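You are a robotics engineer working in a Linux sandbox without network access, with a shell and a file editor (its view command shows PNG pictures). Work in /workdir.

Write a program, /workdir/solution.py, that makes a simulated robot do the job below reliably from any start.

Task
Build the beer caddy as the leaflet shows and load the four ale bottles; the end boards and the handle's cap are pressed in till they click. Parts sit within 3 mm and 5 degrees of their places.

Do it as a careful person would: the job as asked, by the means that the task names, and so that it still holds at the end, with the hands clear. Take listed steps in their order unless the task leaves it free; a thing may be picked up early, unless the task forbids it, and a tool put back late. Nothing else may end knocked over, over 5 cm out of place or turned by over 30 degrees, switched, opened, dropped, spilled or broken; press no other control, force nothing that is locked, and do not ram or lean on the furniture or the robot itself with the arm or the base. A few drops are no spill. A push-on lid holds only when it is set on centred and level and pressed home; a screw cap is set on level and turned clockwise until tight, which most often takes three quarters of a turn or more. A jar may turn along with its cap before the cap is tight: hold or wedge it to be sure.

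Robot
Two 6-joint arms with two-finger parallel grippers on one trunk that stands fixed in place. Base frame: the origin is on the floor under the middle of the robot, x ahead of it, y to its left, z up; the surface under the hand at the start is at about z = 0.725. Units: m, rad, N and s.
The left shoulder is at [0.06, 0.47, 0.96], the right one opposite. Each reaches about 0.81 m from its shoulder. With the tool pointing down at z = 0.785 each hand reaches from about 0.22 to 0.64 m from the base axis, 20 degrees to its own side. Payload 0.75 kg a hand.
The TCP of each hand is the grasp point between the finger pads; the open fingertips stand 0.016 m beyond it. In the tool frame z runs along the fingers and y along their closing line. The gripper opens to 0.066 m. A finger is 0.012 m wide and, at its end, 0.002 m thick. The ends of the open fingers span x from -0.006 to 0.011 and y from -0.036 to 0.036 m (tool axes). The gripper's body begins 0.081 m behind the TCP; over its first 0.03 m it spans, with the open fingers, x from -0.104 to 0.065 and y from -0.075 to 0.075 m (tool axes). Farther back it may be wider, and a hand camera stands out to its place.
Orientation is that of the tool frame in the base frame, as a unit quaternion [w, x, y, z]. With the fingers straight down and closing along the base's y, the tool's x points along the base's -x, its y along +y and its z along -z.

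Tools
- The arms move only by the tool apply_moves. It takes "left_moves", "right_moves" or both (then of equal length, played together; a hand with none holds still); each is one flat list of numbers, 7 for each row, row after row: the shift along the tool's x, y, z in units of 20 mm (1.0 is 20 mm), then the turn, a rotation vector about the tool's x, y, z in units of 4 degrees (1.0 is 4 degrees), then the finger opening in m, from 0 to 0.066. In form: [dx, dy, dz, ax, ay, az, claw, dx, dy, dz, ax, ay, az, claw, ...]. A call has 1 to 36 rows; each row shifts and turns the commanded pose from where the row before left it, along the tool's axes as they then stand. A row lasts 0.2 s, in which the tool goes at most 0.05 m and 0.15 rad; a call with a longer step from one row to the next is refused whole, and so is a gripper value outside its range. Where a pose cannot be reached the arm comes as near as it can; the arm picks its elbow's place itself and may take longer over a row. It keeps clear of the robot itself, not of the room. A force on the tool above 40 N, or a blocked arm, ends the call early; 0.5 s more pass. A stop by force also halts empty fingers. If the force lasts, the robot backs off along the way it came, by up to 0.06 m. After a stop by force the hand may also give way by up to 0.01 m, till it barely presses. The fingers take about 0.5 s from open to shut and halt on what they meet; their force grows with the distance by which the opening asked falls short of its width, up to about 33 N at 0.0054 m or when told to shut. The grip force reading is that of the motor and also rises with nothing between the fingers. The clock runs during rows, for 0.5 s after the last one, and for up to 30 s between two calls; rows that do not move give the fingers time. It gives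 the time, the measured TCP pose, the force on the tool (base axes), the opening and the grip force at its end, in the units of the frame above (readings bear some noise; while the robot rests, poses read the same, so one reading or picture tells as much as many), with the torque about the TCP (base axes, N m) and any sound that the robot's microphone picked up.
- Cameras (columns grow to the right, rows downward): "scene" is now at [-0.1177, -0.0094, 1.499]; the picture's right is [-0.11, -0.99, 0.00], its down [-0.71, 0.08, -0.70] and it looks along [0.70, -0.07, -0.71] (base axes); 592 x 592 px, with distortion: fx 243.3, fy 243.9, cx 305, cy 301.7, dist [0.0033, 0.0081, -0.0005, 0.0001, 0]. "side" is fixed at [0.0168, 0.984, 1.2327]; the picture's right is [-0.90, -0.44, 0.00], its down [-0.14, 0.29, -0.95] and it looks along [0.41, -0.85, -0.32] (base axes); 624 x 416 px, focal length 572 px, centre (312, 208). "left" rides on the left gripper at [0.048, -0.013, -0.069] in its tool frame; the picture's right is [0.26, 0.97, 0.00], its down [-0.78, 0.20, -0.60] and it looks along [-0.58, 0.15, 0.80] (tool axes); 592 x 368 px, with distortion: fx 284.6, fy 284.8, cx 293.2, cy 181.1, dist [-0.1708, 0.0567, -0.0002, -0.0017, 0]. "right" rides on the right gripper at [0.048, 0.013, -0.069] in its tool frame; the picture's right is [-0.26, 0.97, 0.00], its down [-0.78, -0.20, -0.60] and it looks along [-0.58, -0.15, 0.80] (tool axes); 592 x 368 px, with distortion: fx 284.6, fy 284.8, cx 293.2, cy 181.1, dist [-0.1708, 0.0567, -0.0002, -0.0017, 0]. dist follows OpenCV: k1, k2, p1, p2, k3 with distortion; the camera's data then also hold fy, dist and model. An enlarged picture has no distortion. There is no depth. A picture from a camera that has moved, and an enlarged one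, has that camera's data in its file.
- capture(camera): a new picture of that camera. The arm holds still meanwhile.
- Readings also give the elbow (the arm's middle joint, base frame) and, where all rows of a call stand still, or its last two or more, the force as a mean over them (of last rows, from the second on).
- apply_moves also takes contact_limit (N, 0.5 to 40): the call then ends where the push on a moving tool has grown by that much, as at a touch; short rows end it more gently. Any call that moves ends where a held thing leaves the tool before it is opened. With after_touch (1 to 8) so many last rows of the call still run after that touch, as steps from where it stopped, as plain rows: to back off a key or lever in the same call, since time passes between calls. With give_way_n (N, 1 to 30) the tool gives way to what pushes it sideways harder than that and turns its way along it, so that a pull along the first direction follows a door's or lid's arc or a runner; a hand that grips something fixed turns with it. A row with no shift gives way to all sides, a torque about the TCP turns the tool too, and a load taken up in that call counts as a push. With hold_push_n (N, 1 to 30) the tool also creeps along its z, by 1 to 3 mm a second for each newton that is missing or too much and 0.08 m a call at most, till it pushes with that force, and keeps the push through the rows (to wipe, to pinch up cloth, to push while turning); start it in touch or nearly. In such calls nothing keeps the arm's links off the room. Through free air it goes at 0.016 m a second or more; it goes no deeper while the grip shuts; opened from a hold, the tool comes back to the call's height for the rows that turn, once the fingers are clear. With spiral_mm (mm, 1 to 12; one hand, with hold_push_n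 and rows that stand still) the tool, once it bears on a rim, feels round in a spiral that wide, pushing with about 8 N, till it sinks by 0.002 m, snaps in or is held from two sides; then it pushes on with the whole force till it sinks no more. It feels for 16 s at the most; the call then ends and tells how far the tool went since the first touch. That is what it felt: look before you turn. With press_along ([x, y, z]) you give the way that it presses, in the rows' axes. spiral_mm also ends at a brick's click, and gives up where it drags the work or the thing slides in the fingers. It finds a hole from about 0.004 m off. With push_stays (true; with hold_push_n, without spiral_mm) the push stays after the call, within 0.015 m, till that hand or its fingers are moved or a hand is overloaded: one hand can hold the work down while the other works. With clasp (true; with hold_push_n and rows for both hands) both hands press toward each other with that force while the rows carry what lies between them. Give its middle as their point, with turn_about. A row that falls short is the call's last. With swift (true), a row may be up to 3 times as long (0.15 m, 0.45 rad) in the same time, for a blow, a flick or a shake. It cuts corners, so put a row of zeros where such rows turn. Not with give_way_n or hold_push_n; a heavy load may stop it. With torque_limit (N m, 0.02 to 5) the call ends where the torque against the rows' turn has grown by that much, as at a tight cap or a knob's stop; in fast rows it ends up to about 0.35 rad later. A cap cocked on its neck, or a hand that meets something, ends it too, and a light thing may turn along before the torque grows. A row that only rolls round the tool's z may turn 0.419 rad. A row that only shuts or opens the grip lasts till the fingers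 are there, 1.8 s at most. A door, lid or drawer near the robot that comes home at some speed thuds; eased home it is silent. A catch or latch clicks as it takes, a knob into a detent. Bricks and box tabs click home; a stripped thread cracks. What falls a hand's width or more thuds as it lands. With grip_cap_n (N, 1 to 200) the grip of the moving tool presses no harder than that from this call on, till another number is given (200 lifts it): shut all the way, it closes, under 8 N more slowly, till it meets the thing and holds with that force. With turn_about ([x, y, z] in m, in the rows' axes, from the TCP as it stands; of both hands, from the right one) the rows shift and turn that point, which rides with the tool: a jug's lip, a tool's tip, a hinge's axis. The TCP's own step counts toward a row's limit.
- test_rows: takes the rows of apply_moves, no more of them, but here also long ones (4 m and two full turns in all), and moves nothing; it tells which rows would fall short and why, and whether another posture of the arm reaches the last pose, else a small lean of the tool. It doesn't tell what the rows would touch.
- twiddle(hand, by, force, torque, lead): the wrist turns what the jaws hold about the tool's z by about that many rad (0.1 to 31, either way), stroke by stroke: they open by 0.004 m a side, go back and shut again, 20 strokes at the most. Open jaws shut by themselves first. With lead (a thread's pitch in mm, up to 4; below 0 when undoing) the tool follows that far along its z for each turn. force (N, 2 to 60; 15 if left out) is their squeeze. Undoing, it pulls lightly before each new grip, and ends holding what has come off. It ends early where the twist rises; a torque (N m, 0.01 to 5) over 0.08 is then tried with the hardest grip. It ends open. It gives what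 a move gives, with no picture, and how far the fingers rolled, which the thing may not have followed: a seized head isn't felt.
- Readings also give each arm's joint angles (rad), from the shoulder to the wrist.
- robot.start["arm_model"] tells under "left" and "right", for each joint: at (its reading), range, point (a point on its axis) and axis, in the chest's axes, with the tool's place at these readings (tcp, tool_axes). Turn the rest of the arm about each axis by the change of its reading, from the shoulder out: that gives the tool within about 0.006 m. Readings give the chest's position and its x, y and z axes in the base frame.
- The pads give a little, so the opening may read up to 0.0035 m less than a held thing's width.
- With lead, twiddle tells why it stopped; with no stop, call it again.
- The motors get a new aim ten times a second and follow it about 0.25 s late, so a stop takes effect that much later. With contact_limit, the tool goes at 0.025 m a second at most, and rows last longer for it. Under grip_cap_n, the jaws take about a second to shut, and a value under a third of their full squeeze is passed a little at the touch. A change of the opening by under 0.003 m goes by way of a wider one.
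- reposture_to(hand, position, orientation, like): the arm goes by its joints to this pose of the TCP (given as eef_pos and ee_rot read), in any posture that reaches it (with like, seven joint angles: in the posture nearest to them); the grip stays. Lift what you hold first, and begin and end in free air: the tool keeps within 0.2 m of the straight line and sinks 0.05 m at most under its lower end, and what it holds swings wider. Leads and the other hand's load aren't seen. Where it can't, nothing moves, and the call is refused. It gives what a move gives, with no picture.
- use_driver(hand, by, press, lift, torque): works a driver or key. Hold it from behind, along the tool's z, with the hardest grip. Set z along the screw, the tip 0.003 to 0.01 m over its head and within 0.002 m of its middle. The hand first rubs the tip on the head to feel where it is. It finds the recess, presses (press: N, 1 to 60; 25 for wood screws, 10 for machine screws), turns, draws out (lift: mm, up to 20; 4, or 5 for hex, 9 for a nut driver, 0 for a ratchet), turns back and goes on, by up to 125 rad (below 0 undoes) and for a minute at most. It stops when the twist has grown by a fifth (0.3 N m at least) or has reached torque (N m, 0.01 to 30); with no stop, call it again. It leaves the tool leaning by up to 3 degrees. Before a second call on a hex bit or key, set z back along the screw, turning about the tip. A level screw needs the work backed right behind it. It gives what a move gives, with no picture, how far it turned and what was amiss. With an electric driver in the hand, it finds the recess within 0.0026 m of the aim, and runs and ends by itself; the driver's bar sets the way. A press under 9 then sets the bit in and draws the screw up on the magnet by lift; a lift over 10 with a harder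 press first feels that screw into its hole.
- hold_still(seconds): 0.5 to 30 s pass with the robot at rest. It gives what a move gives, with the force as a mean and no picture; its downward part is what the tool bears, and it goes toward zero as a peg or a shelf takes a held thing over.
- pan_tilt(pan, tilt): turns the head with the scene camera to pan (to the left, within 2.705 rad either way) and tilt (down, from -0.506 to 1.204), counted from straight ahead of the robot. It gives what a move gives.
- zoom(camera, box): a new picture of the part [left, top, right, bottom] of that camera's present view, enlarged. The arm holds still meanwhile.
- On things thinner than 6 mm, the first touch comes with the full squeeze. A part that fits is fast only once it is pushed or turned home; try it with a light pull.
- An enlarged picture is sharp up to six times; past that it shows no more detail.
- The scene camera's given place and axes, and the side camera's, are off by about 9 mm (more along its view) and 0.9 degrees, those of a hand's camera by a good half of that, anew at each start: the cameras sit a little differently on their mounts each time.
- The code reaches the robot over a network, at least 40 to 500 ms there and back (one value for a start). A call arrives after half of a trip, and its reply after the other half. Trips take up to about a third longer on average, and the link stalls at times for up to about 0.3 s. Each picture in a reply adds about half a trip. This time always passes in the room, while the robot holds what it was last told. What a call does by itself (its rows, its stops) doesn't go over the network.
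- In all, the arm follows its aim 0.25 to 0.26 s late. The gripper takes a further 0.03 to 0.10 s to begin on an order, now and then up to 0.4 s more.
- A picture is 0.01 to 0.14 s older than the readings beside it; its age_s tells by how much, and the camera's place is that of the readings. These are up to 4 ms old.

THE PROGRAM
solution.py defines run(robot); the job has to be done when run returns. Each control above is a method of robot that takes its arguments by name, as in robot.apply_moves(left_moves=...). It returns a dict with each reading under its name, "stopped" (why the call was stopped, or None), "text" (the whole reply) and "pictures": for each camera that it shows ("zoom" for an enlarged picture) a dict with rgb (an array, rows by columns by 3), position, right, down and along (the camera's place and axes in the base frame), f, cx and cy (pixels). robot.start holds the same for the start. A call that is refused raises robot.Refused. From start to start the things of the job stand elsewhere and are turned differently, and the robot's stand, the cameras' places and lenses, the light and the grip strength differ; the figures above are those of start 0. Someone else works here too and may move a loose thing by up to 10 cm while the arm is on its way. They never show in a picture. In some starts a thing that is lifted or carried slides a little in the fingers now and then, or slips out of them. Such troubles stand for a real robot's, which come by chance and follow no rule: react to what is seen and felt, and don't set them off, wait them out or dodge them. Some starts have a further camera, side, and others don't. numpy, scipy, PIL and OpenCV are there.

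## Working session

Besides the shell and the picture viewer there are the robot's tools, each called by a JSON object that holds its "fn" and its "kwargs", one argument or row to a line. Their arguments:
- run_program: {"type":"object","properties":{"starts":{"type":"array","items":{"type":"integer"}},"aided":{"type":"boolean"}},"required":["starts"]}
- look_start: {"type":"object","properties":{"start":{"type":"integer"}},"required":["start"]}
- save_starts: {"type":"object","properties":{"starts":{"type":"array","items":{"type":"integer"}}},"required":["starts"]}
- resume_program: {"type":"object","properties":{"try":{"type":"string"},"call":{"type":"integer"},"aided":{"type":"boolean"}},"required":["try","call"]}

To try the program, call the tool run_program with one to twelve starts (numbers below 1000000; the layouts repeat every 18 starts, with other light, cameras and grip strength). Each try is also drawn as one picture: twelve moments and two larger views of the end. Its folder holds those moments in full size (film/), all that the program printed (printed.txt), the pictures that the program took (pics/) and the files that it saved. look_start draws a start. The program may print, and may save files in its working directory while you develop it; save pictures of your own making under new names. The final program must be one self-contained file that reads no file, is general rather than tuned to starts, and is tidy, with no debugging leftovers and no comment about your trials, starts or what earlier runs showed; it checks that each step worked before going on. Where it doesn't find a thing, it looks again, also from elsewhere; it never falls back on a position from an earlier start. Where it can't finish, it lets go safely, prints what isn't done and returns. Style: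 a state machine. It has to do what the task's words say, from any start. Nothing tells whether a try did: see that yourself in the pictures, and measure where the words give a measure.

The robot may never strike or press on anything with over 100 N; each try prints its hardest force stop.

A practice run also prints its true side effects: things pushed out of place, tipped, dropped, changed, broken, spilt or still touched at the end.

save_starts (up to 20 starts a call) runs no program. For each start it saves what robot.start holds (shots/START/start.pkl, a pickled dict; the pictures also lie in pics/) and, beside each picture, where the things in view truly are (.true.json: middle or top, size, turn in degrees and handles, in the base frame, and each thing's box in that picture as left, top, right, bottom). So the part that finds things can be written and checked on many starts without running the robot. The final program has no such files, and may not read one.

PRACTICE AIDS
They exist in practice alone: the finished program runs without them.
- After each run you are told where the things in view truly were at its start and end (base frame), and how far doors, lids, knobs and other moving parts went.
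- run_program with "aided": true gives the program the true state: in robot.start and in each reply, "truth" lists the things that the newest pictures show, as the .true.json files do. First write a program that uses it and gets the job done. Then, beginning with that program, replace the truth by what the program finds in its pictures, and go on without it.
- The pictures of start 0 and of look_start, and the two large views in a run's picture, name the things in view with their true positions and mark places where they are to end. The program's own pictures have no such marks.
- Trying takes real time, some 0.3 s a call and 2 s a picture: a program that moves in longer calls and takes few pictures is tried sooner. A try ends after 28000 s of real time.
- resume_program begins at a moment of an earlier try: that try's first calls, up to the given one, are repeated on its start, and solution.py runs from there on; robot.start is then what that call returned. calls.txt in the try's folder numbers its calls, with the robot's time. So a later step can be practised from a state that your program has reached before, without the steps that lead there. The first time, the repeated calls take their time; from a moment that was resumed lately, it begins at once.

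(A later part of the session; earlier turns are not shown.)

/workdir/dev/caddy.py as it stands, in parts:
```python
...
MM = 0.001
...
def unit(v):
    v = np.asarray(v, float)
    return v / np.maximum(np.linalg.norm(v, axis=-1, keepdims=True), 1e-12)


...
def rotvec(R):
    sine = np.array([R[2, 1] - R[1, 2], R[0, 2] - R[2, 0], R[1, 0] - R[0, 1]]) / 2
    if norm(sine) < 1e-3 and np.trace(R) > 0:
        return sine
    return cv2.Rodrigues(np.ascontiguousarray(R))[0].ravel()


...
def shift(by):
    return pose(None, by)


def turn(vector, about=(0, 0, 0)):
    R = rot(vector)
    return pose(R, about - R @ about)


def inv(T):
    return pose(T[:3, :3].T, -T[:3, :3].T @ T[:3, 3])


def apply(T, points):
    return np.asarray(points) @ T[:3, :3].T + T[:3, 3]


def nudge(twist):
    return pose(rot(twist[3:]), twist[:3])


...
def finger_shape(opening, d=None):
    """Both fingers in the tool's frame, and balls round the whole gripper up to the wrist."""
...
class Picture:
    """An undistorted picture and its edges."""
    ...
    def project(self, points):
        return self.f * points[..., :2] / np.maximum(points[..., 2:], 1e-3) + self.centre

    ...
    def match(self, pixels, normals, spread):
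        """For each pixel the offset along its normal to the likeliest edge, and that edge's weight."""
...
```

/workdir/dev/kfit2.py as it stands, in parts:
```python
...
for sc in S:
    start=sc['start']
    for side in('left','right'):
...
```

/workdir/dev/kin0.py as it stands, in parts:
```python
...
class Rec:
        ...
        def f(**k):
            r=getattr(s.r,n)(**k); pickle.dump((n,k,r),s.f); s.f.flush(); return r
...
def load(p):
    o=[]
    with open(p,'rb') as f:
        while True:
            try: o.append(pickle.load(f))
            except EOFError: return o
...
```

```bash
cd /workdir/dev && sed -i "s#    start=sc\['start'\]#    start=pickle.load(open('../shots/%d/start.pkl'%sc['st'],'rb'))#" kfit2.py && OMP_NUM_THREADS=1 python3 kfit2.py
```

```text
7 left 22 vis sd [0.27 0.25 0.14 0.48 0.64 0.36]
  plain     48 rms [0.63 0.71 0.33 2.11 1.01 0.94] off [  3.  -4.   8.  -1. -14. -16.] sag [0. 0. 0. 0. 0. 0.] []
  sag       42 rms [0.61 0.73 0.25 2.1  1.   0.87] off [  3.  -8.  17.  -0. -14. -16.] sag [ 0.   0.4 -2.5  3.6  7.3 -0.3] []
  sag+gain  37 rms [0.51 0.75 0.27 2.03 0.96 0.97] off [  3. -16.  22.  -0. -12. -16.] sag [-0.   1.3 -3.7  6.9  5.6 -0.2] [ 4.9 -4.2 -0.5  2.4 -2.   0.5]
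  sag+base  21 rms [0.5  0.42 0.23 1.24 0.87 0.75] off [ -1.   2.   3.   0. -13. -20.] sag [ 0.  -0.1 -0.6  1.1  3.  -0.2] [-3.1 -0.1  0.2  0.9 -0.9  0. ]
  sag+sign  41 rms [0.61 0.73 0.25 2.1  1.   0.87] off [  3.  -8.  17.  -0. -14. -16.] sag [-0.   0.4 -2.5  3.7  7.7 -0.3] [-0.3  0.6 -0.  -0.1 -0.6]
  all       19 rms [0.49 0.41 0.2  1.1  0.92 0.74] off [ -1.  -5.  12.   1. -11. -20.] sag [-0.   0.9 -3.8  6.7  4.5 -0. ] [ 1.5 -3.7  2.   3.6  0.  -0.1 -3.2  0.   0.2  1.8 -0.3  0.  -0.2  0.5 -0.2 -0.2 -0.1]
7 right 22 vis sd [0.19 0.19 0.12 0.4  0.38 0.28]
  plain     43 rms [0.59 0.56 0.41 1.38 1.28 0.92] off [   8.    2.   -6.  -14.   -1. -112.] sag [0. 0. 0. 0. 0. 0.] []
  sag       41 rms [0.6  0.55 0.34 1.34 1.33 0.94] off [   8.    0.  -12.  -14.   -1. -112.] sag [ 0.   0.2  1.8  2.4 -0.6  0. ] []
  sag+gain  37 rms [0.59 0.5  0.3  1.25 1.36 0.9 ] off [   8.    4.  -25.  -14.   -0. -112.] sag [ 0.  -0.8  5.6  3.8 -2.3  0. ] [ 3.3  5.3  0.2  0.8  1.2 -0.1]
  sag+base  27 rms [0.46 0.31 0.27 0.9  1.17 0.93] off [   6.    4.  -19.  -14.   -0. -114.] sag [ 0.  -0.1  2.3 -1.  -4.9 -0.1] [-2.1  0.  -0.3 -1.4  1.8  0.1]
  sag+sign  41 rms [0.6  0.55 0.34 1.39 1.31 0.94] off [   8.    0.  -10.  -14.   -1. -112.] sag [0.  0.2 1.3 0.6 1.2 0. ] [ 0.  -0.4  0.4 -0.2  0. ]
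  all       25 rms [0.46 0.31 0.25 0.85 1.18 0.81] off [   6.    6.  -26.  -14.    0. -114.] sag [ 0.  -0.5  4.2  3.4 -2.1 -0.1] [ 1.2  3.4  2.4  2.4  3.2 -0.2 -2.4 -0.1  0.1 -1.3  2.   0.1  0.2 -0.9 -0.1  0.1 -0.1]
13 left 22 vis sd [0.25 0.23 0.14 0.49 0.57 0.33]
  plain     91 rms [1.22 1.08 0.5  1.94 2.34 1.06] off [  8. -10.  12.  -0. -23.  55.] sag [0. 0. 0. 0. 0. 0.] []
  sag       73 rms [1.14 1.09 0.36 2.29 2.28 0.83] off [  7. -17.  26.   0. -24.  54.] sag [ 0.   0.8 -3.8  8.3  8.8  0.4] []
  sag+gain  66 rms [1.01 1.04 0.41 2.41 2.04 0.98] off [  8. -19.  15.  -1. -22.  55.] sag [ 0.   0.6 -0.4 -2.9  3.2  0.3] [ 6.2 -0.7 -3.1 -6.7 -2.2  0.2]
  sag+base  16 rms [0.39 0.36 0.24 0.59 0.78 0.67] off [  0.   4.  -5.   1. -18.  48.] sag [-0.  -0.2 -0.6 -0.3  0.4  0.1] [-6.2  1.  -2.1  0.1 -0.7 -0. ]
  sag+sign  72 rms [1.14 1.08 0.35 2.36 2.29 0.79] off [  8. -16.  29.   0. -24.  54.] sag [ 0.   0.7 -4.8  5.  15.2  0.4] [-0.6  1.   0.7 -1.1  0.9]
  all       14 rms [0.39 0.36 0.22 0.59 0.73 0.47] off [  0.  -0.  -1.   1. -18.  48.] sag [ 0.   0.2 -1.9 -3.1  0.9 -0.1] [ 0.6 -2.   0.6 -0.2 -0.2 -0.5 -6.2  1.  -2.2  1.5  0.3 -0.  -0.  -0.   0.2 -0.2 -0.1]
13 right 22 vis sd [0.35 0.25 0.15 0.54 0.7  0.32]
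  plain     81 rms [1.8  0.93 0.57 2.33 3.46 1.44] off [ 12.   7.  -7. -43.  10. -85.] sag [0. 0. 0. 0. 0. 0.] []
  sag       72 rms [1.69 0.87 0.57 2.55 3.3  1.31] off [ 12.  10. -28. -43.  10. -85.] sag [-0.  -0.2  5.8 -4.8 -4.2  0. ] []
  sag+gain  65 rms [1.58 0.81 0.54 2.5  3.45 1.03] off [ 12.  22. -38. -43.   9. -85.] sag [-0.  -2.4  8.8 -0.5 -0.8 -0. ] [-3.1 12.2  2.   3.1  3.9 -0.9]
  sag+base  37 rms [1.16 0.64 0.4  1.55 2.43 0.95] off [ 12.   5. -11. -40.  10. -84.] sag [-0.   0.1  2.6 -0.6 -3.   0.1] [ 1.9  1.1 -0.  -4.1 -5.2  0.1]
  sag+sign  71 rms [1.68 0.84 0.59 2.41 3.29 1.33] off [ 13.   9. -32. -44.  10. -85.] sag [  0.   -0.2   7.3  -6.6 -14.4   0. ] [ 0.4 -1.1  0.4  1.1  0.1]
  all       34 rms [1.12 0.66 0.38 1.55 2.44 0.87] off [ 12.   5. -10. -40.  10. -84.] sag [-0.   0.2  1.8  3.7 -5.6  0. ] [-0.6  1.3  2.7  2.4  1.4 -0.1  1.5  0.7  0.6 -4.7 -4.7  0.1  0.2 -0.4 -0.2  0.4  0.1]
14 left 21 vis sd [0.24 0.22 0.14 0.48 0.45 0.32]
  plain     149 rms [1.64 1.41 0.59 3.36 2.69 1.94] off [-31.  21. -28.  43.  61.   3.] sag [0. 0. 0. 0. 0. 0.] []
  sag       126 rms [1.53 1.5  0.4  3.62 2.68 1.47] off [-30.  34. -34.  42.  62.   3.] sag [-0.  -1.5  1.1 -9.2 -7.3 -0.1] []
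  sag+gain  112 rms [1.38 1.39 0.37 4.04 2.7  1.79] off [-30.  36. -11.  43.  58.   3.] sag [ 0.  -1.2 -5.6  4.7  3.7 -0. ] [-10.8   2.    7.6   8.6   6.1  -1.4]
  sag+base  37 rms [0.59 0.85 0.24 0.95 0.89 1.34] off [-16.   6.   2.  40.  55.  16.] sag [ 0.  -0.2 -0.9  0.5  0.8 -0.2] [10.2  2.5 -0.3 -3.2 -3.   0.2]
  sag+sign  122 rms [1.49 1.44 0.41 3.93 2.68 1.56] off [-31.  32. -31.  42.  62.   3.] sag [ -0.   -1.4   0.8  -4.6 -17.2  -0.1] [ 1.1 -1.1 -1.2  2.6 -0.1]
  all       36 rms [0.56 0.81 0.24 0.99 0.85 1.3 ] off [-16.   8.  -1.  41.  53.  16.] sag [ 0.  -0.2 -1.   5.3  5.7 -0.1] [-2.7  0.6  2.3  3.6  3.5 -0.9  9.6  3.1  0.4 -1.8 -1.6  0.2  0.3 -0.  -0.1  0.  -0.2]
14 right 22 vis sd [0.23 0.22 0.13 0.45 0.49 0.33]
  plain     165 rms [2.11 1.56 0.97 2.4  3.07 1.17] off [  0.  17. -22. -20.  42. -49.] sag [0. 0. 0. 0. 0. 0.] []
  sag       123 rms [1.99 1.57 0.39 2.21 3.37 0.85] off [  1.  31.  -4. -22.  43. -49.] sag [-0.  -1.8 -6.  -7.5  0.9  0.5] []
  sag+gain  102 rms [1.62 1.3  0.43 2.28 3.21 1.62] off [  2.  18.  16. -22.  40. -48.] sag [ -0.    1.3 -12.2  -4.6  12.2   1.1] [ -9.6 -15.2   2.3   0.8   2.3  -0.5]
  sag+base  19 rms [0.52 0.43 0.19 0.79 1.09 0.42] off [  6.   1.  -3. -20.  39. -44.] sag [-0.  -0.3 -0.   1.8  1.9  0.1] [ 6.7  0.4  1.9 -3.1  3.2  0.1]
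  sag+sign  122 rms [1.99 1.57 0.39 2.16 3.38 0.84] off [  1.  30.  -4. -22.  43. -49.] sag [-0.  -1.8 -5.9 -8.5  2.8  0.5] [ 1.  -0.2  0.3 -0.3  1.2]
  all       18 rms [0.5  0.42 0.2  0.81 1.12 0.39] off [  6.   0.  -1. -21.  38. -44.] sag [-0.   0.3 -1.3 -0.7  9.6  0.1] [-1.1 -1.8  2.3 -1.8  3.5 -0.1  6.1 -0.   2.5 -3.3  3.4  0.1  0.  -0.  -0.1 -0.2  0.2]
```

```bash
cd /workdir/dev && cat > kfit3.py <<'EOF'
from kin0 import Kin
from caddy import *
import pickle
from scipy.optimize import least_squares
np.set_printoptions(suppress=True,linewidth=200)
out=pickle.load(open('kdata.pkl','rb'))
def fk(side,q,L):
    s=-1 if side=='left' else 1
    return turn(Z*s*q[0])@turn(Y*(q[1]+.196))@shift(Z*(.3059+L[0]))@turn(Y*(q[2]-.196))@shift(Z*(.3+L[1]))@turn(Z*s*q[3])@turn(Y*q[4])@turn(Z*s*q[5])@shift(Z*.1997)
for st,side,kin,M,Q,G,C,cov in out:
    W=[np.linalg.inv(np.linalg.cholesky(c*4+np.diag([.0002]*3+[.0005]*3)**2)) for c in cov]
    print(st,side,np.abs(shift(kin.pt[1])@fk(side,Q[3],[0,0])-kin.fk(Q[3])).max())
    for name in('shift','base','base+len'):
        def res(x,w=True):
            o=[]
            for q,g,c,Wi in zip(Q,G,C,W):
                B=shift(kin.pt[1])@nudge(x[12:18]*([1,1,1,0,0,0] if name=='shift' else [1,1,1,1,1,0]))
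                E=inv(B@fk(side,q+x[:6],x[18:]*(name=='base+len'))@M@nudge(x[6:12]))@c; e=np.r_[E[:3,3],rotvec(E[:3,:3])]
                o.append(Wi@e if w else e*1e3)
            o=np.array(o)
            return np.r_[o.ravel(),x[:6]/.05,x[6:9]/.004,x[9:12]/.006,x[12:18]/.01,x[18:]/.003] if w else o
        s=least_squares(res,np.zeros(20),loss='soft_l1'); x=s.x; sd=np.sqrt(np.diag(np.linalg.inv(s.jac.T@s.jac)))
        print('  %-9s'%name,round(s.cost),'rms',np.round(res(x,False).std(0),2),'off',np.round(x[:6]*1e3),'cam',np.round(x[6:12]*1e3,1),'base',np.round(x[12:]*1e3,1))
    print('   sd',np.round(sd*1e3,1))
EOF
OMP_NUM_THREADS=1 python3 kfit3.py
```

```text
7 left 0.0011084775774403421
  shift     37 rms [0.57 0.39 0.23 1.29 1.02 0.77] off [ -2.   1.   1.  -0. -12. -20.] cam [-0.  -4.4 -6.1  4.7 -6.3 -3.3] base [-3.5 -0.6 -0.3  0.   0.   0.   0.   0. ]
  base      35 rms [0.55 0.41 0.24 1.26 0.96 0.77] off [ -1.  -0.   1.   0. -12. -19.] cam [-0.1 -4.4 -6.1  4.5 -6.8 -3.5] base [-3.  -0.3 -0.4  1.4 -0.5  0.   0.   0. ]
  base+len  32 rms [0.53 0.4  0.21 1.22 1.   0.77] off [ -2.   0.   1.   0. -12. -19.] cam [-0.  -4.6 -5.4  4.5 -6.8 -3.5] base [-4.   0.6 -0.2  0.9 -1.1  0.   0.4  1. ]
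   sd [ 0.9  2.   1.1  0.4  0.8  8.2  0.5  0.2  0.5  0.4  4.9  6.6  0.7  0.6  0.5  1.2  1.3 10.   0.3  0.5]
7 right 0.0007332150764897127
  shift     50 rms [0.44 0.32 0.3  0.99 1.26 0.89] off [   5.    4.  -10.  -14.   -0. -114.] cam [ 2.  -1.3 -4.1  3.1  0.1 -1. ] base [-1.8  0.4 -0.5  0.   0.   0.   0.   0. ]
  base      49 rms [0.44 0.32 0.3  0.98 1.21 0.96] off [   5.    3.  -10.  -14.   -0. -114.] cam [ 2.  -1.4 -4.1  3.  -0.  -1.1] base [-1.9  0.5 -0.5 -0.8  1.7  0.   0.   0. ]
  base+len  48 rms [0.43 0.33 0.29 1.   1.2  0.95] off [   5.    3.  -10.  -14.   -0. -114.] cam [ 2.  -1.5 -3.6  3.  -0.1 -1.1] base [-2.5  0.1 -0.2 -0.8  1.7 -0.   0.3  0.6]
   sd [ 0.7  1.4  0.9  0.5  0.7  6.1  0.4  0.2  0.5  0.4  3.6  4.9  0.6  0.5  0.5  0.9  1.  10.   0.3  0.5]
13 left 0.0008856721077502572
  shift     23 rms [0.36 0.41 0.26 0.75 0.73 0.64] off [ -0.   1.  -6.   0. -18.  48.] cam [-1.   5.2 -2.3  2.2 -7.8 -5.4] base [-6.3  0.4 -2.2  0.   0.   0.   0.   0. ]
  base      23 rms [0.4  0.39 0.26 0.7  0.83 0.63] off [ -0.   3.  -6.   1. -19.  48.] cam [-1.1  5.2 -2.4  2.4 -7.9 -5.5] base [-6.2  0.6 -2.3 -1.1 -1.5  0.   0.   0. ]
  base+len  23 rms [0.42 0.39 0.25 0.7  0.84 0.63] off [ -0.   3.  -6.   1. -19.  48.] cam [-1.1  5.2 -2.3  2.4 -7.9 -5.5] base [-6.3  0.7 -2.2 -1.2 -1.7 -0.  -0.1  0.2]
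   sd [ 0.8  2.4  1.2  0.5  0.7 10.2  0.5  0.2  0.5  0.4  6.1  8.2  0.6  0.7  0.5  1.5  1.4 10.   0.4  0.5]
13 right 0.000777628335503322
  shift     93 rms [1.27 1.03 0.46 2.76 2.89 1.24] off [ 10.   5.  -3. -42.  10. -86.] cam [ 2.   3.   2.8 -2.  -7.9 -7.1] base [1.  1.9 0.1 0.  0.  0.  0.  0. ]
  base      50 rms [1.22 0.61 0.43 1.4  2.59 0.99] off [ 13.   5.  -2. -40.  10. -83.] cam [ 1.3  3.1  2.9 -1.9 -4.8 -4.7] base [ 2.1  0.9 -0.2 -4.  -5.7  0.   0.   0. ]
  base+len  45 rms [1.21 0.61 0.4  1.43 2.53 0.97] off [ 13.   4.  -1. -40.  10. -83.] cam [ 1.3  2.9  3.8 -2.  -4.9 -4.8] base [ 1.5  0.3 -0.1 -4.4 -5.6 -0.   0.9  0.4]
   sd [ 0.8  1.5  1.   0.4  0.6  8.7  0.5  0.2  0.5  0.5  5.2  6.9  0.5  0.5  0.4  0.9  1.1 10.   0.3  0.4]
14 left 0.0009542041640889926
  shift     61 rms [0.57 0.89 0.26 1.01 1.01 1.35] off [-16.  -1.  -0.  40.  55.  17.] cam [-3.8 -4.4  4.9  4.4  3.5  2.6] base [10.6  2.5 -0.3  0.   0.   0.   0.   0. ]
  base      56 rms [0.63 0.86 0.25 0.95 0.95 1.36] off [-16.   5.  -0.  40.  55.  17.] cam [-3.8 -4.3  4.5  4.7  3.6  2.6] base [10.5  2.2 -0.7 -4.7 -4.   0.   0.   0. ]
  base+len  55 rms [0.6  0.87 0.25 0.97 0.94 1.35] off [-16.   5.  -0.  40.  55.  17.] cam [-3.8 -4.2  4.3  4.8  3.6  2.6] base [10.9  1.9 -0.5 -4.3 -3.8  0.  -0.6 -0.1]
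   sd [ 0.9  2.7  1.6  0.8  0.7  7.   0.4  0.2  0.5  0.4  4.2  5.6  0.8  0.7  0.6  1.6  1.8 10.   0.5  0.6]
14 right 0.0007548682829948694
  shift     42 rms [0.7  0.37 0.23 0.78 1.6  0.73] off [  6.   2.  -2. -21.  39. -43.] cam [ 3.6 -1.5 -2.6  3.6  2.4  0.7] base [6.9 0.8 0.4 0.  0.  0.  0.  0. ]
  base      30 rms [0.53 0.42 0.22 0.82 1.09 0.52] off [  6.  -4.  -1. -21.  39. -43.] cam [ 3.6 -1.7 -2.3  3.2  2.4  0.7] base [ 7.2  0.8  0.9 -3.7  4.4  0.   0.   0. ]
  base+len  30 rms [0.53 0.41 0.19 0.8  1.1  0.52] off [  6.  -4.  -1. -21.  39. -43.] cam [ 3.6 -1.7 -2.2  3.2  2.4  0.7] base [ 7.   0.6  1.2 -3.6  4.3 -0.  -0.2  0.4]
   sd [ 0.8  1.6  1.1  0.5  0.6  6.3  0.4  0.2  0.4  0.3  3.7  5.   0.6  0.5  0.5  0.8  1.1 10.   0.4  0.4]
```

```bash
cd /workdir/dev && cat > ffit.py <<'EOF'
from kin0 import Kin,load
from caddy import *
import pickle
from scipy.optimize import least_squares
np.set_printoptions(suppress=True,linewidth=200)
out=pickle.load(open('kdata.pkl','rb'))
CAM={(7,'left'):[-0.1,-4.4,-6.1,4.5,-6.8,-3.5],(7,'right'):[2.,-1.4,-4.1,3.,-0.,-1.1],(13,'left'):[-1.1,5.2,-2.4,2.4,-7.9,-5.5],(13,'right'):[1.3,3.1,2.9,-1.9,-4.8,-4.7],(14,'left'):[-3.8,-4.3,4.5,4.7,3.6,2.6],(14,'right'):[3.6,-1.7,-2.3,3.2,2.4,0.7]}
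M={(o[0],o[1]):o[3]@nudge(np.array(CAM[o[0],o[1]])*1e-3) for o in out}
V=[]
L=load('../runs/009_start7/log.pkl')
for n,k,r in L:
    if n=='apply_moves': last=r; lk=k
    if n=='zoom' and k['camera']!='side':
        s=k['camera']; V.append(((7,s),last[s+'_gripper_width'],r['pictures']['zoom'])); print(s,lk[s+'_moves'][-1],last[s+'_gripper_width'],last[s+'_grasp_force'])
for st in(7,13,14):
    for n,k,r in load('../runs/005_start%d/log.pkl'%st):
        if n=='apply_moves': last=r
        if n=='capture' and k['camera'] in('left','right'):
            s=k['camera']; p=dict(r['pictures'][s])
            K=np.array([[p['f'],0,p['cx']-.5],[0,p['fy'],p['cy']-.5],[0,0,1]]); K2=K.copy(); K2[1,1]=p['f']
            p['rgb']=cv2.remap(p['rgb'],*cv2.initUndistortRectifyMap(K,np.array(p['dist']),None,K2,(592,368),cv2.CV_32FC1),cv2.INTER_CUBIC)
            V.append(((st,s),last[s+'_gripper_width'],p))
pickle.dump((M,V),open('fdata.pkl','wb'))
ims=[]
for key,w,p in V[:8]:
    pic=Picture(p); F=finger_shape(w); im=(255*(pic.rgb[...,::-1]/255.)**.6).astype(np.uint8).copy()
    for u in pic.project(apply(inv(M[key]),F.edges[:,:3])): cv2.circle(im,tuple(np.rint(u).astype(int)),1,(0,255,0),-1)
    ims.append(im)
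cv2.imwrite('../pics/f.png',np.hstack([np.vstack(ims[:4]),np.vstack(ims[4:])]))
EOF
OMP_NUM_THREADS=1 python3 ffit.py
```

```text
left 0.066 0.0659 0.1
left 0.04 0.04 0.1
left 0.02 0.02 0.1
left 0.0 0.0 25.7
right 0.066 0.0659 0.0
right 0.04 0.04 0.1
right 0.02 0.02 0.2
right 0.0 0.0 25.6
```

View /workdir/pics/f.png

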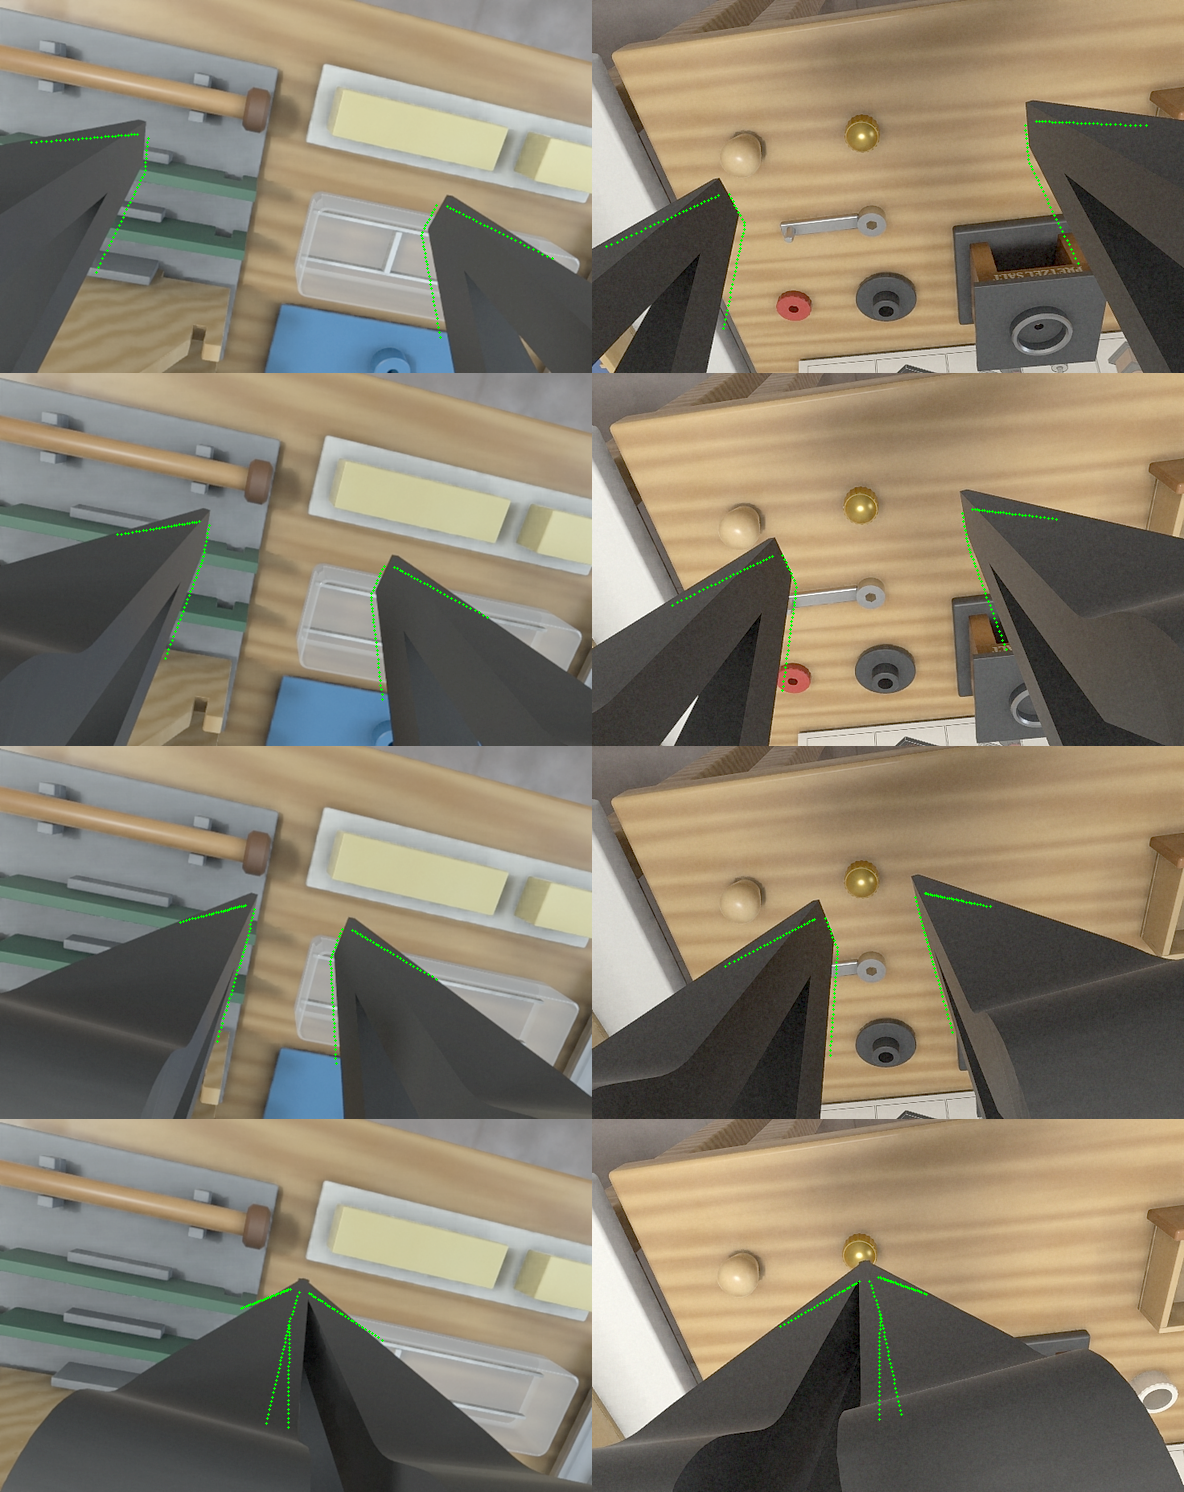

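```bash
cd /workdir/dev && cat > ffit2.py <<'EOF'
from caddy import *
import pickle
from scipy.optimize import least_squares
np.set_printoptions(suppress=True,linewidth=200)
M,V=pickle.load(open('fdata.pkl','rb')); keys=list(M)
V=[v for v in V[:8] if v[1]>.01]+V[8::5]
P=[Picture(v[2]) for v in V]
names=['fx','fin','fout','fz','fsx','fso','fsi']
x0=np.r_[6,0,2,16,.36,.42,.15,np.zeros(42)]; x=x0.copy()
t=np.linspace(.08,.92,14)[:,None]
def pts(x,key,w):
    fx,fin,fout,fz,fsx,fso,fsi=x[:7]; o=[];tn=[]
    for s in(1,-1):
        at=lambda a,b,c:np.array([a,s*(w*500+b),c])
        for a,b in((at(fx,fout,fz),at(fx+25*fsx,fout+25*fso,fz-25)),(at(-fx,fin,fz),at(-fx-25*fsx,fin+25*fsi,fz-25)),(at(-fx,fin,fz),at(fx,fin,fz))): o.append(a+t*(b-a)); tn.append(t*0+unit(b-a))
    e=x[7+7*keys.index(key):][:7]*1e-3; T=inv(turn(Z*e[6])@M[key]@nudge(e[:6]))
    return apply(T,np.vstack(o)*MM),np.vstack(tn)@T[:3,:3].T
for sp in(8,5,3,2,1.5):
    D=[]
    for (key,w,_),pic in zip(V,P):
        Q,tn=pts(x,key,w); u=pic.project(Q); n=unit(pic.project(Q+tn*1e-4)-u)[:,::-1]*[-1,1]; r,wt=pic.match(u,n,sp*pic.f/500); D.append((u+n*r[:,None],n,wt))
    def res(x): return np.concatenate([((pic.project(pts(x,k,w)[0])-u)*n).sum(1)*wt/.6 for (k,w,_),pic,(u,n,wt) in zip(V,P,D)]+[(x-x0)[:7]/[.5,.5,1,.5,.05,.2,.2],x[7:]/np.tile([.2,.2,.3,.4,.4,.4,10],6)])
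    x=least_squares(res,x,loss='soft_l1').x; print(np.median(np.abs(res(x)))*.6,dict(zip(names,x[:7].round(3).tolist())))
print(x[7:].reshape(6,7).round(2))
for i in range(6): print(np.round(np.median(res(x)[84*i:84*i+84].reshape(6,14),1)*.6,2))
EOF
OMP_NUM_THREADS=1 python3 ffit2.py
```

```text
0.7157007548725348 {'fx': 5.41, 'fin': 0.143, 'fout': 3.047, 'fz': 16.68, 'fsx': 0.255, 'fso': 0.336, 'fsi': 0.074}
0.2596356187415265 {'fx': 4.932, 'fin': 0.122, 'fout': 3.02, 'fz': 16.645, 'fsx': 0.259, 'fso': 0.303, 'fsi': 0.067}
0.2123469842049349 {'fx': 4.902, 'fin': 0.108, 'fout': 2.93, 'fz': 16.526, 'fsx': 0.258, 'fso': 0.306, 'fsi': 0.065}
0.21053951430635795 {'fx': 4.886, 'fin': 0.104, 'fout': 2.952, 'fz': 16.545, 'fsx': 0.259, 'fso': 0.304, 'fsi': 0.065}
0.21026636240938962 {'fx': 4.889, 'fin': 0.105, 'fout': 2.939, 'fz': 16.526, 'fsx': 0.259, 'fso': 0.305, 'fsi': 0.065}
[[-0.1   1.32  3.37  0.07 -4.39 -0.4  -7.62]
 [-0.02  2.62  2.33 -0.11  6.58  0.49  8.6 ]
 [-0.58  0.35  3.1  -9.79 -0.51 -0.23 -8.2 ]
 [ 0.13  1.91  2.65 -7.8   0.22  0.14  6.  ]
 [-0.62  1.6   2.11 -0.23 -0.49 -0.21 -4.21]
 [ 0.38  2.97  1.4  -0.37  0.92  0.27  0.18]]
[ 0.17 -0.04 -0.01 -0.04 -0.09 -0.14]
[-0.01  0.18  0.18 -0.21  0.01 -0.71]
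[-0.05  0.6   0.31 -0.39 -0.22 -1.05]
[-0.04  0.1   0.07 -0.35  0.11  0.08]
[ 0.06  0.04  0.77 -0.07 -0.06 -0.15]
[ 0.33  0.58  1.01  0.03 -0.35 -0.26]
```

```bash
cd /workdir/dev && python3 - <<'EOF'
s=open('ffit2.py').read()
s=s.replace("names=['fx','fin','fout','fz','fsx','fso','fsi']","names=['fx','fin','fout','fz','fsx','fso','fsi','ox','oy']")
s=s.replace("x0=np.r_[6,0,2,16,.36,.42,.15,np.zeros(42)]","x0=np.r_[5,0,2.5,16,.26,.32,.07,3,0,np.zeros(42)]")
s=s.replace("fx,fin,fout,fz,fsx,fso,fsi=x[:7]","fx,fin,fout,fz,fsx,fso,fsi,ox,oy=x[:9]").replace("np.array([a,s*(w*500+b),c])","np.array([a+ox,s*(w*500+b)+oy,c])")
s=s.replace("x[7+7*keys","x[9+7*keys").replace("(x-x0)[:7]/[.5,.5,1,.5,.05,.2,.2],x[7:]","(x-x0)[:9]/[1,.5,1,1,.1,.2,.2,3,.5],x[9:]").replace("print(x[7:]","print(x[9:]")
open('ffit2.py','w').write(s)
EOF
OMP_NUM_THREADS=1 python3 ffit2.py
```

```text
0.271195636906442 {'fx': 4.88, 'fin': 0.109, 'fout': 2.826, 'fz': 15.657, 'fsx': 0.26, 'fso': 0.305, 'fsi': 0.063}
0.21643439710311885 {'fx': 4.91, 'fin': 0.105, 'fout': 2.807, 'fz': 15.655, 'fsx': 0.256, 'fso': 0.31, 'fsi': 0.063}
0.21010256813926564 {'fx': 4.907, 'fin': 0.103, 'fout': 2.816, 'fz': 15.648, 'fsx': 0.257, 'fso': 0.308, 'fsi': 0.064}
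0.21092642663456723 {'fx': 4.904, 'fin': 0.097, 'fout': 2.822, 'fz': 15.631, 'fsx': 0.257, 'fso': 0.308, 'fsi': 0.064}
0.21004801020416747 {'fx': 4.9, 'fin': 0.097, 'fout': 2.832, 'fz': 15.635, 'fsx': 0.257, 'fso': 0.307, 'fsi': 0.064}
[[ 0.65 -0.27  1.11  0.28 -2.36 -0.8  -7.09]
 [-0.41  0.91 -0.   -0.05  5.35  0.76  8.33]
 [ 0.39 -0.59  0.86 -2.05 -0.16 -0.17 -7.51]
 [-0.38  0.31  0.3  -6.38  0.09  0.12  5.93]
 [ 0.32 -0.01 -0.15 -0.12 -0.19 -0.2  -4.32]
 [-0.05  1.26 -0.93 -0.33  0.37  0.25  0.3 ]]
[ 0.18 -0.07 -0.05 -0.01 -0.09 -0.18]
[-0.03  0.15  0.17 -0.28 -0.07 -0.69]
[-0.07  0.56  0.3  -0.57 -0.41 -1.01]
[-0.06  0.09  0.09 -0.37  0.13  0.1 ]
[ 0.11  0.1   0.77 -0.08 -0.04 -0.13]
[ 0.49  0.76  0.98  0.03 -0.35 -0.25]
```

```bash
cd /workdir/dev && cat >> ffit2.py <<'EOF'
print('--- fixed mounts')
idx=[i for i,v in enumerate(V)]
def res2(y,w=True):
    z=np.r_[y[:9],np.zeros(42)]; z[15::7]=y[9:]
    r=[((P[i].project(pts(z,V[i][0],V[i][1])[0])-D[i][0])*D[i][1]).sum(1)*(D[i][2]>.3)*90/P[i].f for i in idx]
    return np.r_[np.concatenate(r)/.3,(y-x0[:15])/[1,.5,1,1,.1,.2,.2,3,.5,8,8,8,8,8,8]*8] if w else r
y=least_squares(res2,np.r_[x[:9],np.zeros(6)]).x; print(y.round(3))
r=res2(y,False)
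for k in keys: print(k,np.round(np.median([np.median(a.reshape(6,14),1) for a,v in zip(r,V) if v[0]==k and v[1]>.06],0),2), [ (v[2]['f'],v[2]['cx'],v[2]['cy']) for v in V if v[0]==k][-1])
EOF
OMP_NUM_THREADS=1 python3 ffit2.py | tail -8
```

```text
--- fixed mounts
[ 5.129  0.63   2.721 17.107  0.255  0.308  0.063  2.565  0.219 -9.285  5.053 -6.976  9.209 -4.214  1.714]
(7, 'left') [-0.51 -0.11 -0.34  0.49 -0.23  0.46] (284.6, 293.2, 181.1)
(7, 'right') [ 0.6   0.07  0.28 -0.39 -0.23  0.08] (284.6, 293.2, 181.1)
(13, 'left') [-0.64 -0.15 -0.29  0.58 -0.17  0.39] (284.6, 293.2, 181.1)
(13, 'right') [ 0.57  0.66 -0.46 -0.52 -0.1  -0.41] (284.6, 293.2, 181.1)
(14, 'left') [-0.52 -0.39 -0.09  0.53  0.13 -0.04] (284.6, 293.2, 181.1)
(14, 'right') [ 0.61 -0.06  0.38 -0.6  -0.02 -0.52] (284.6, 293.2, 181.1)
```

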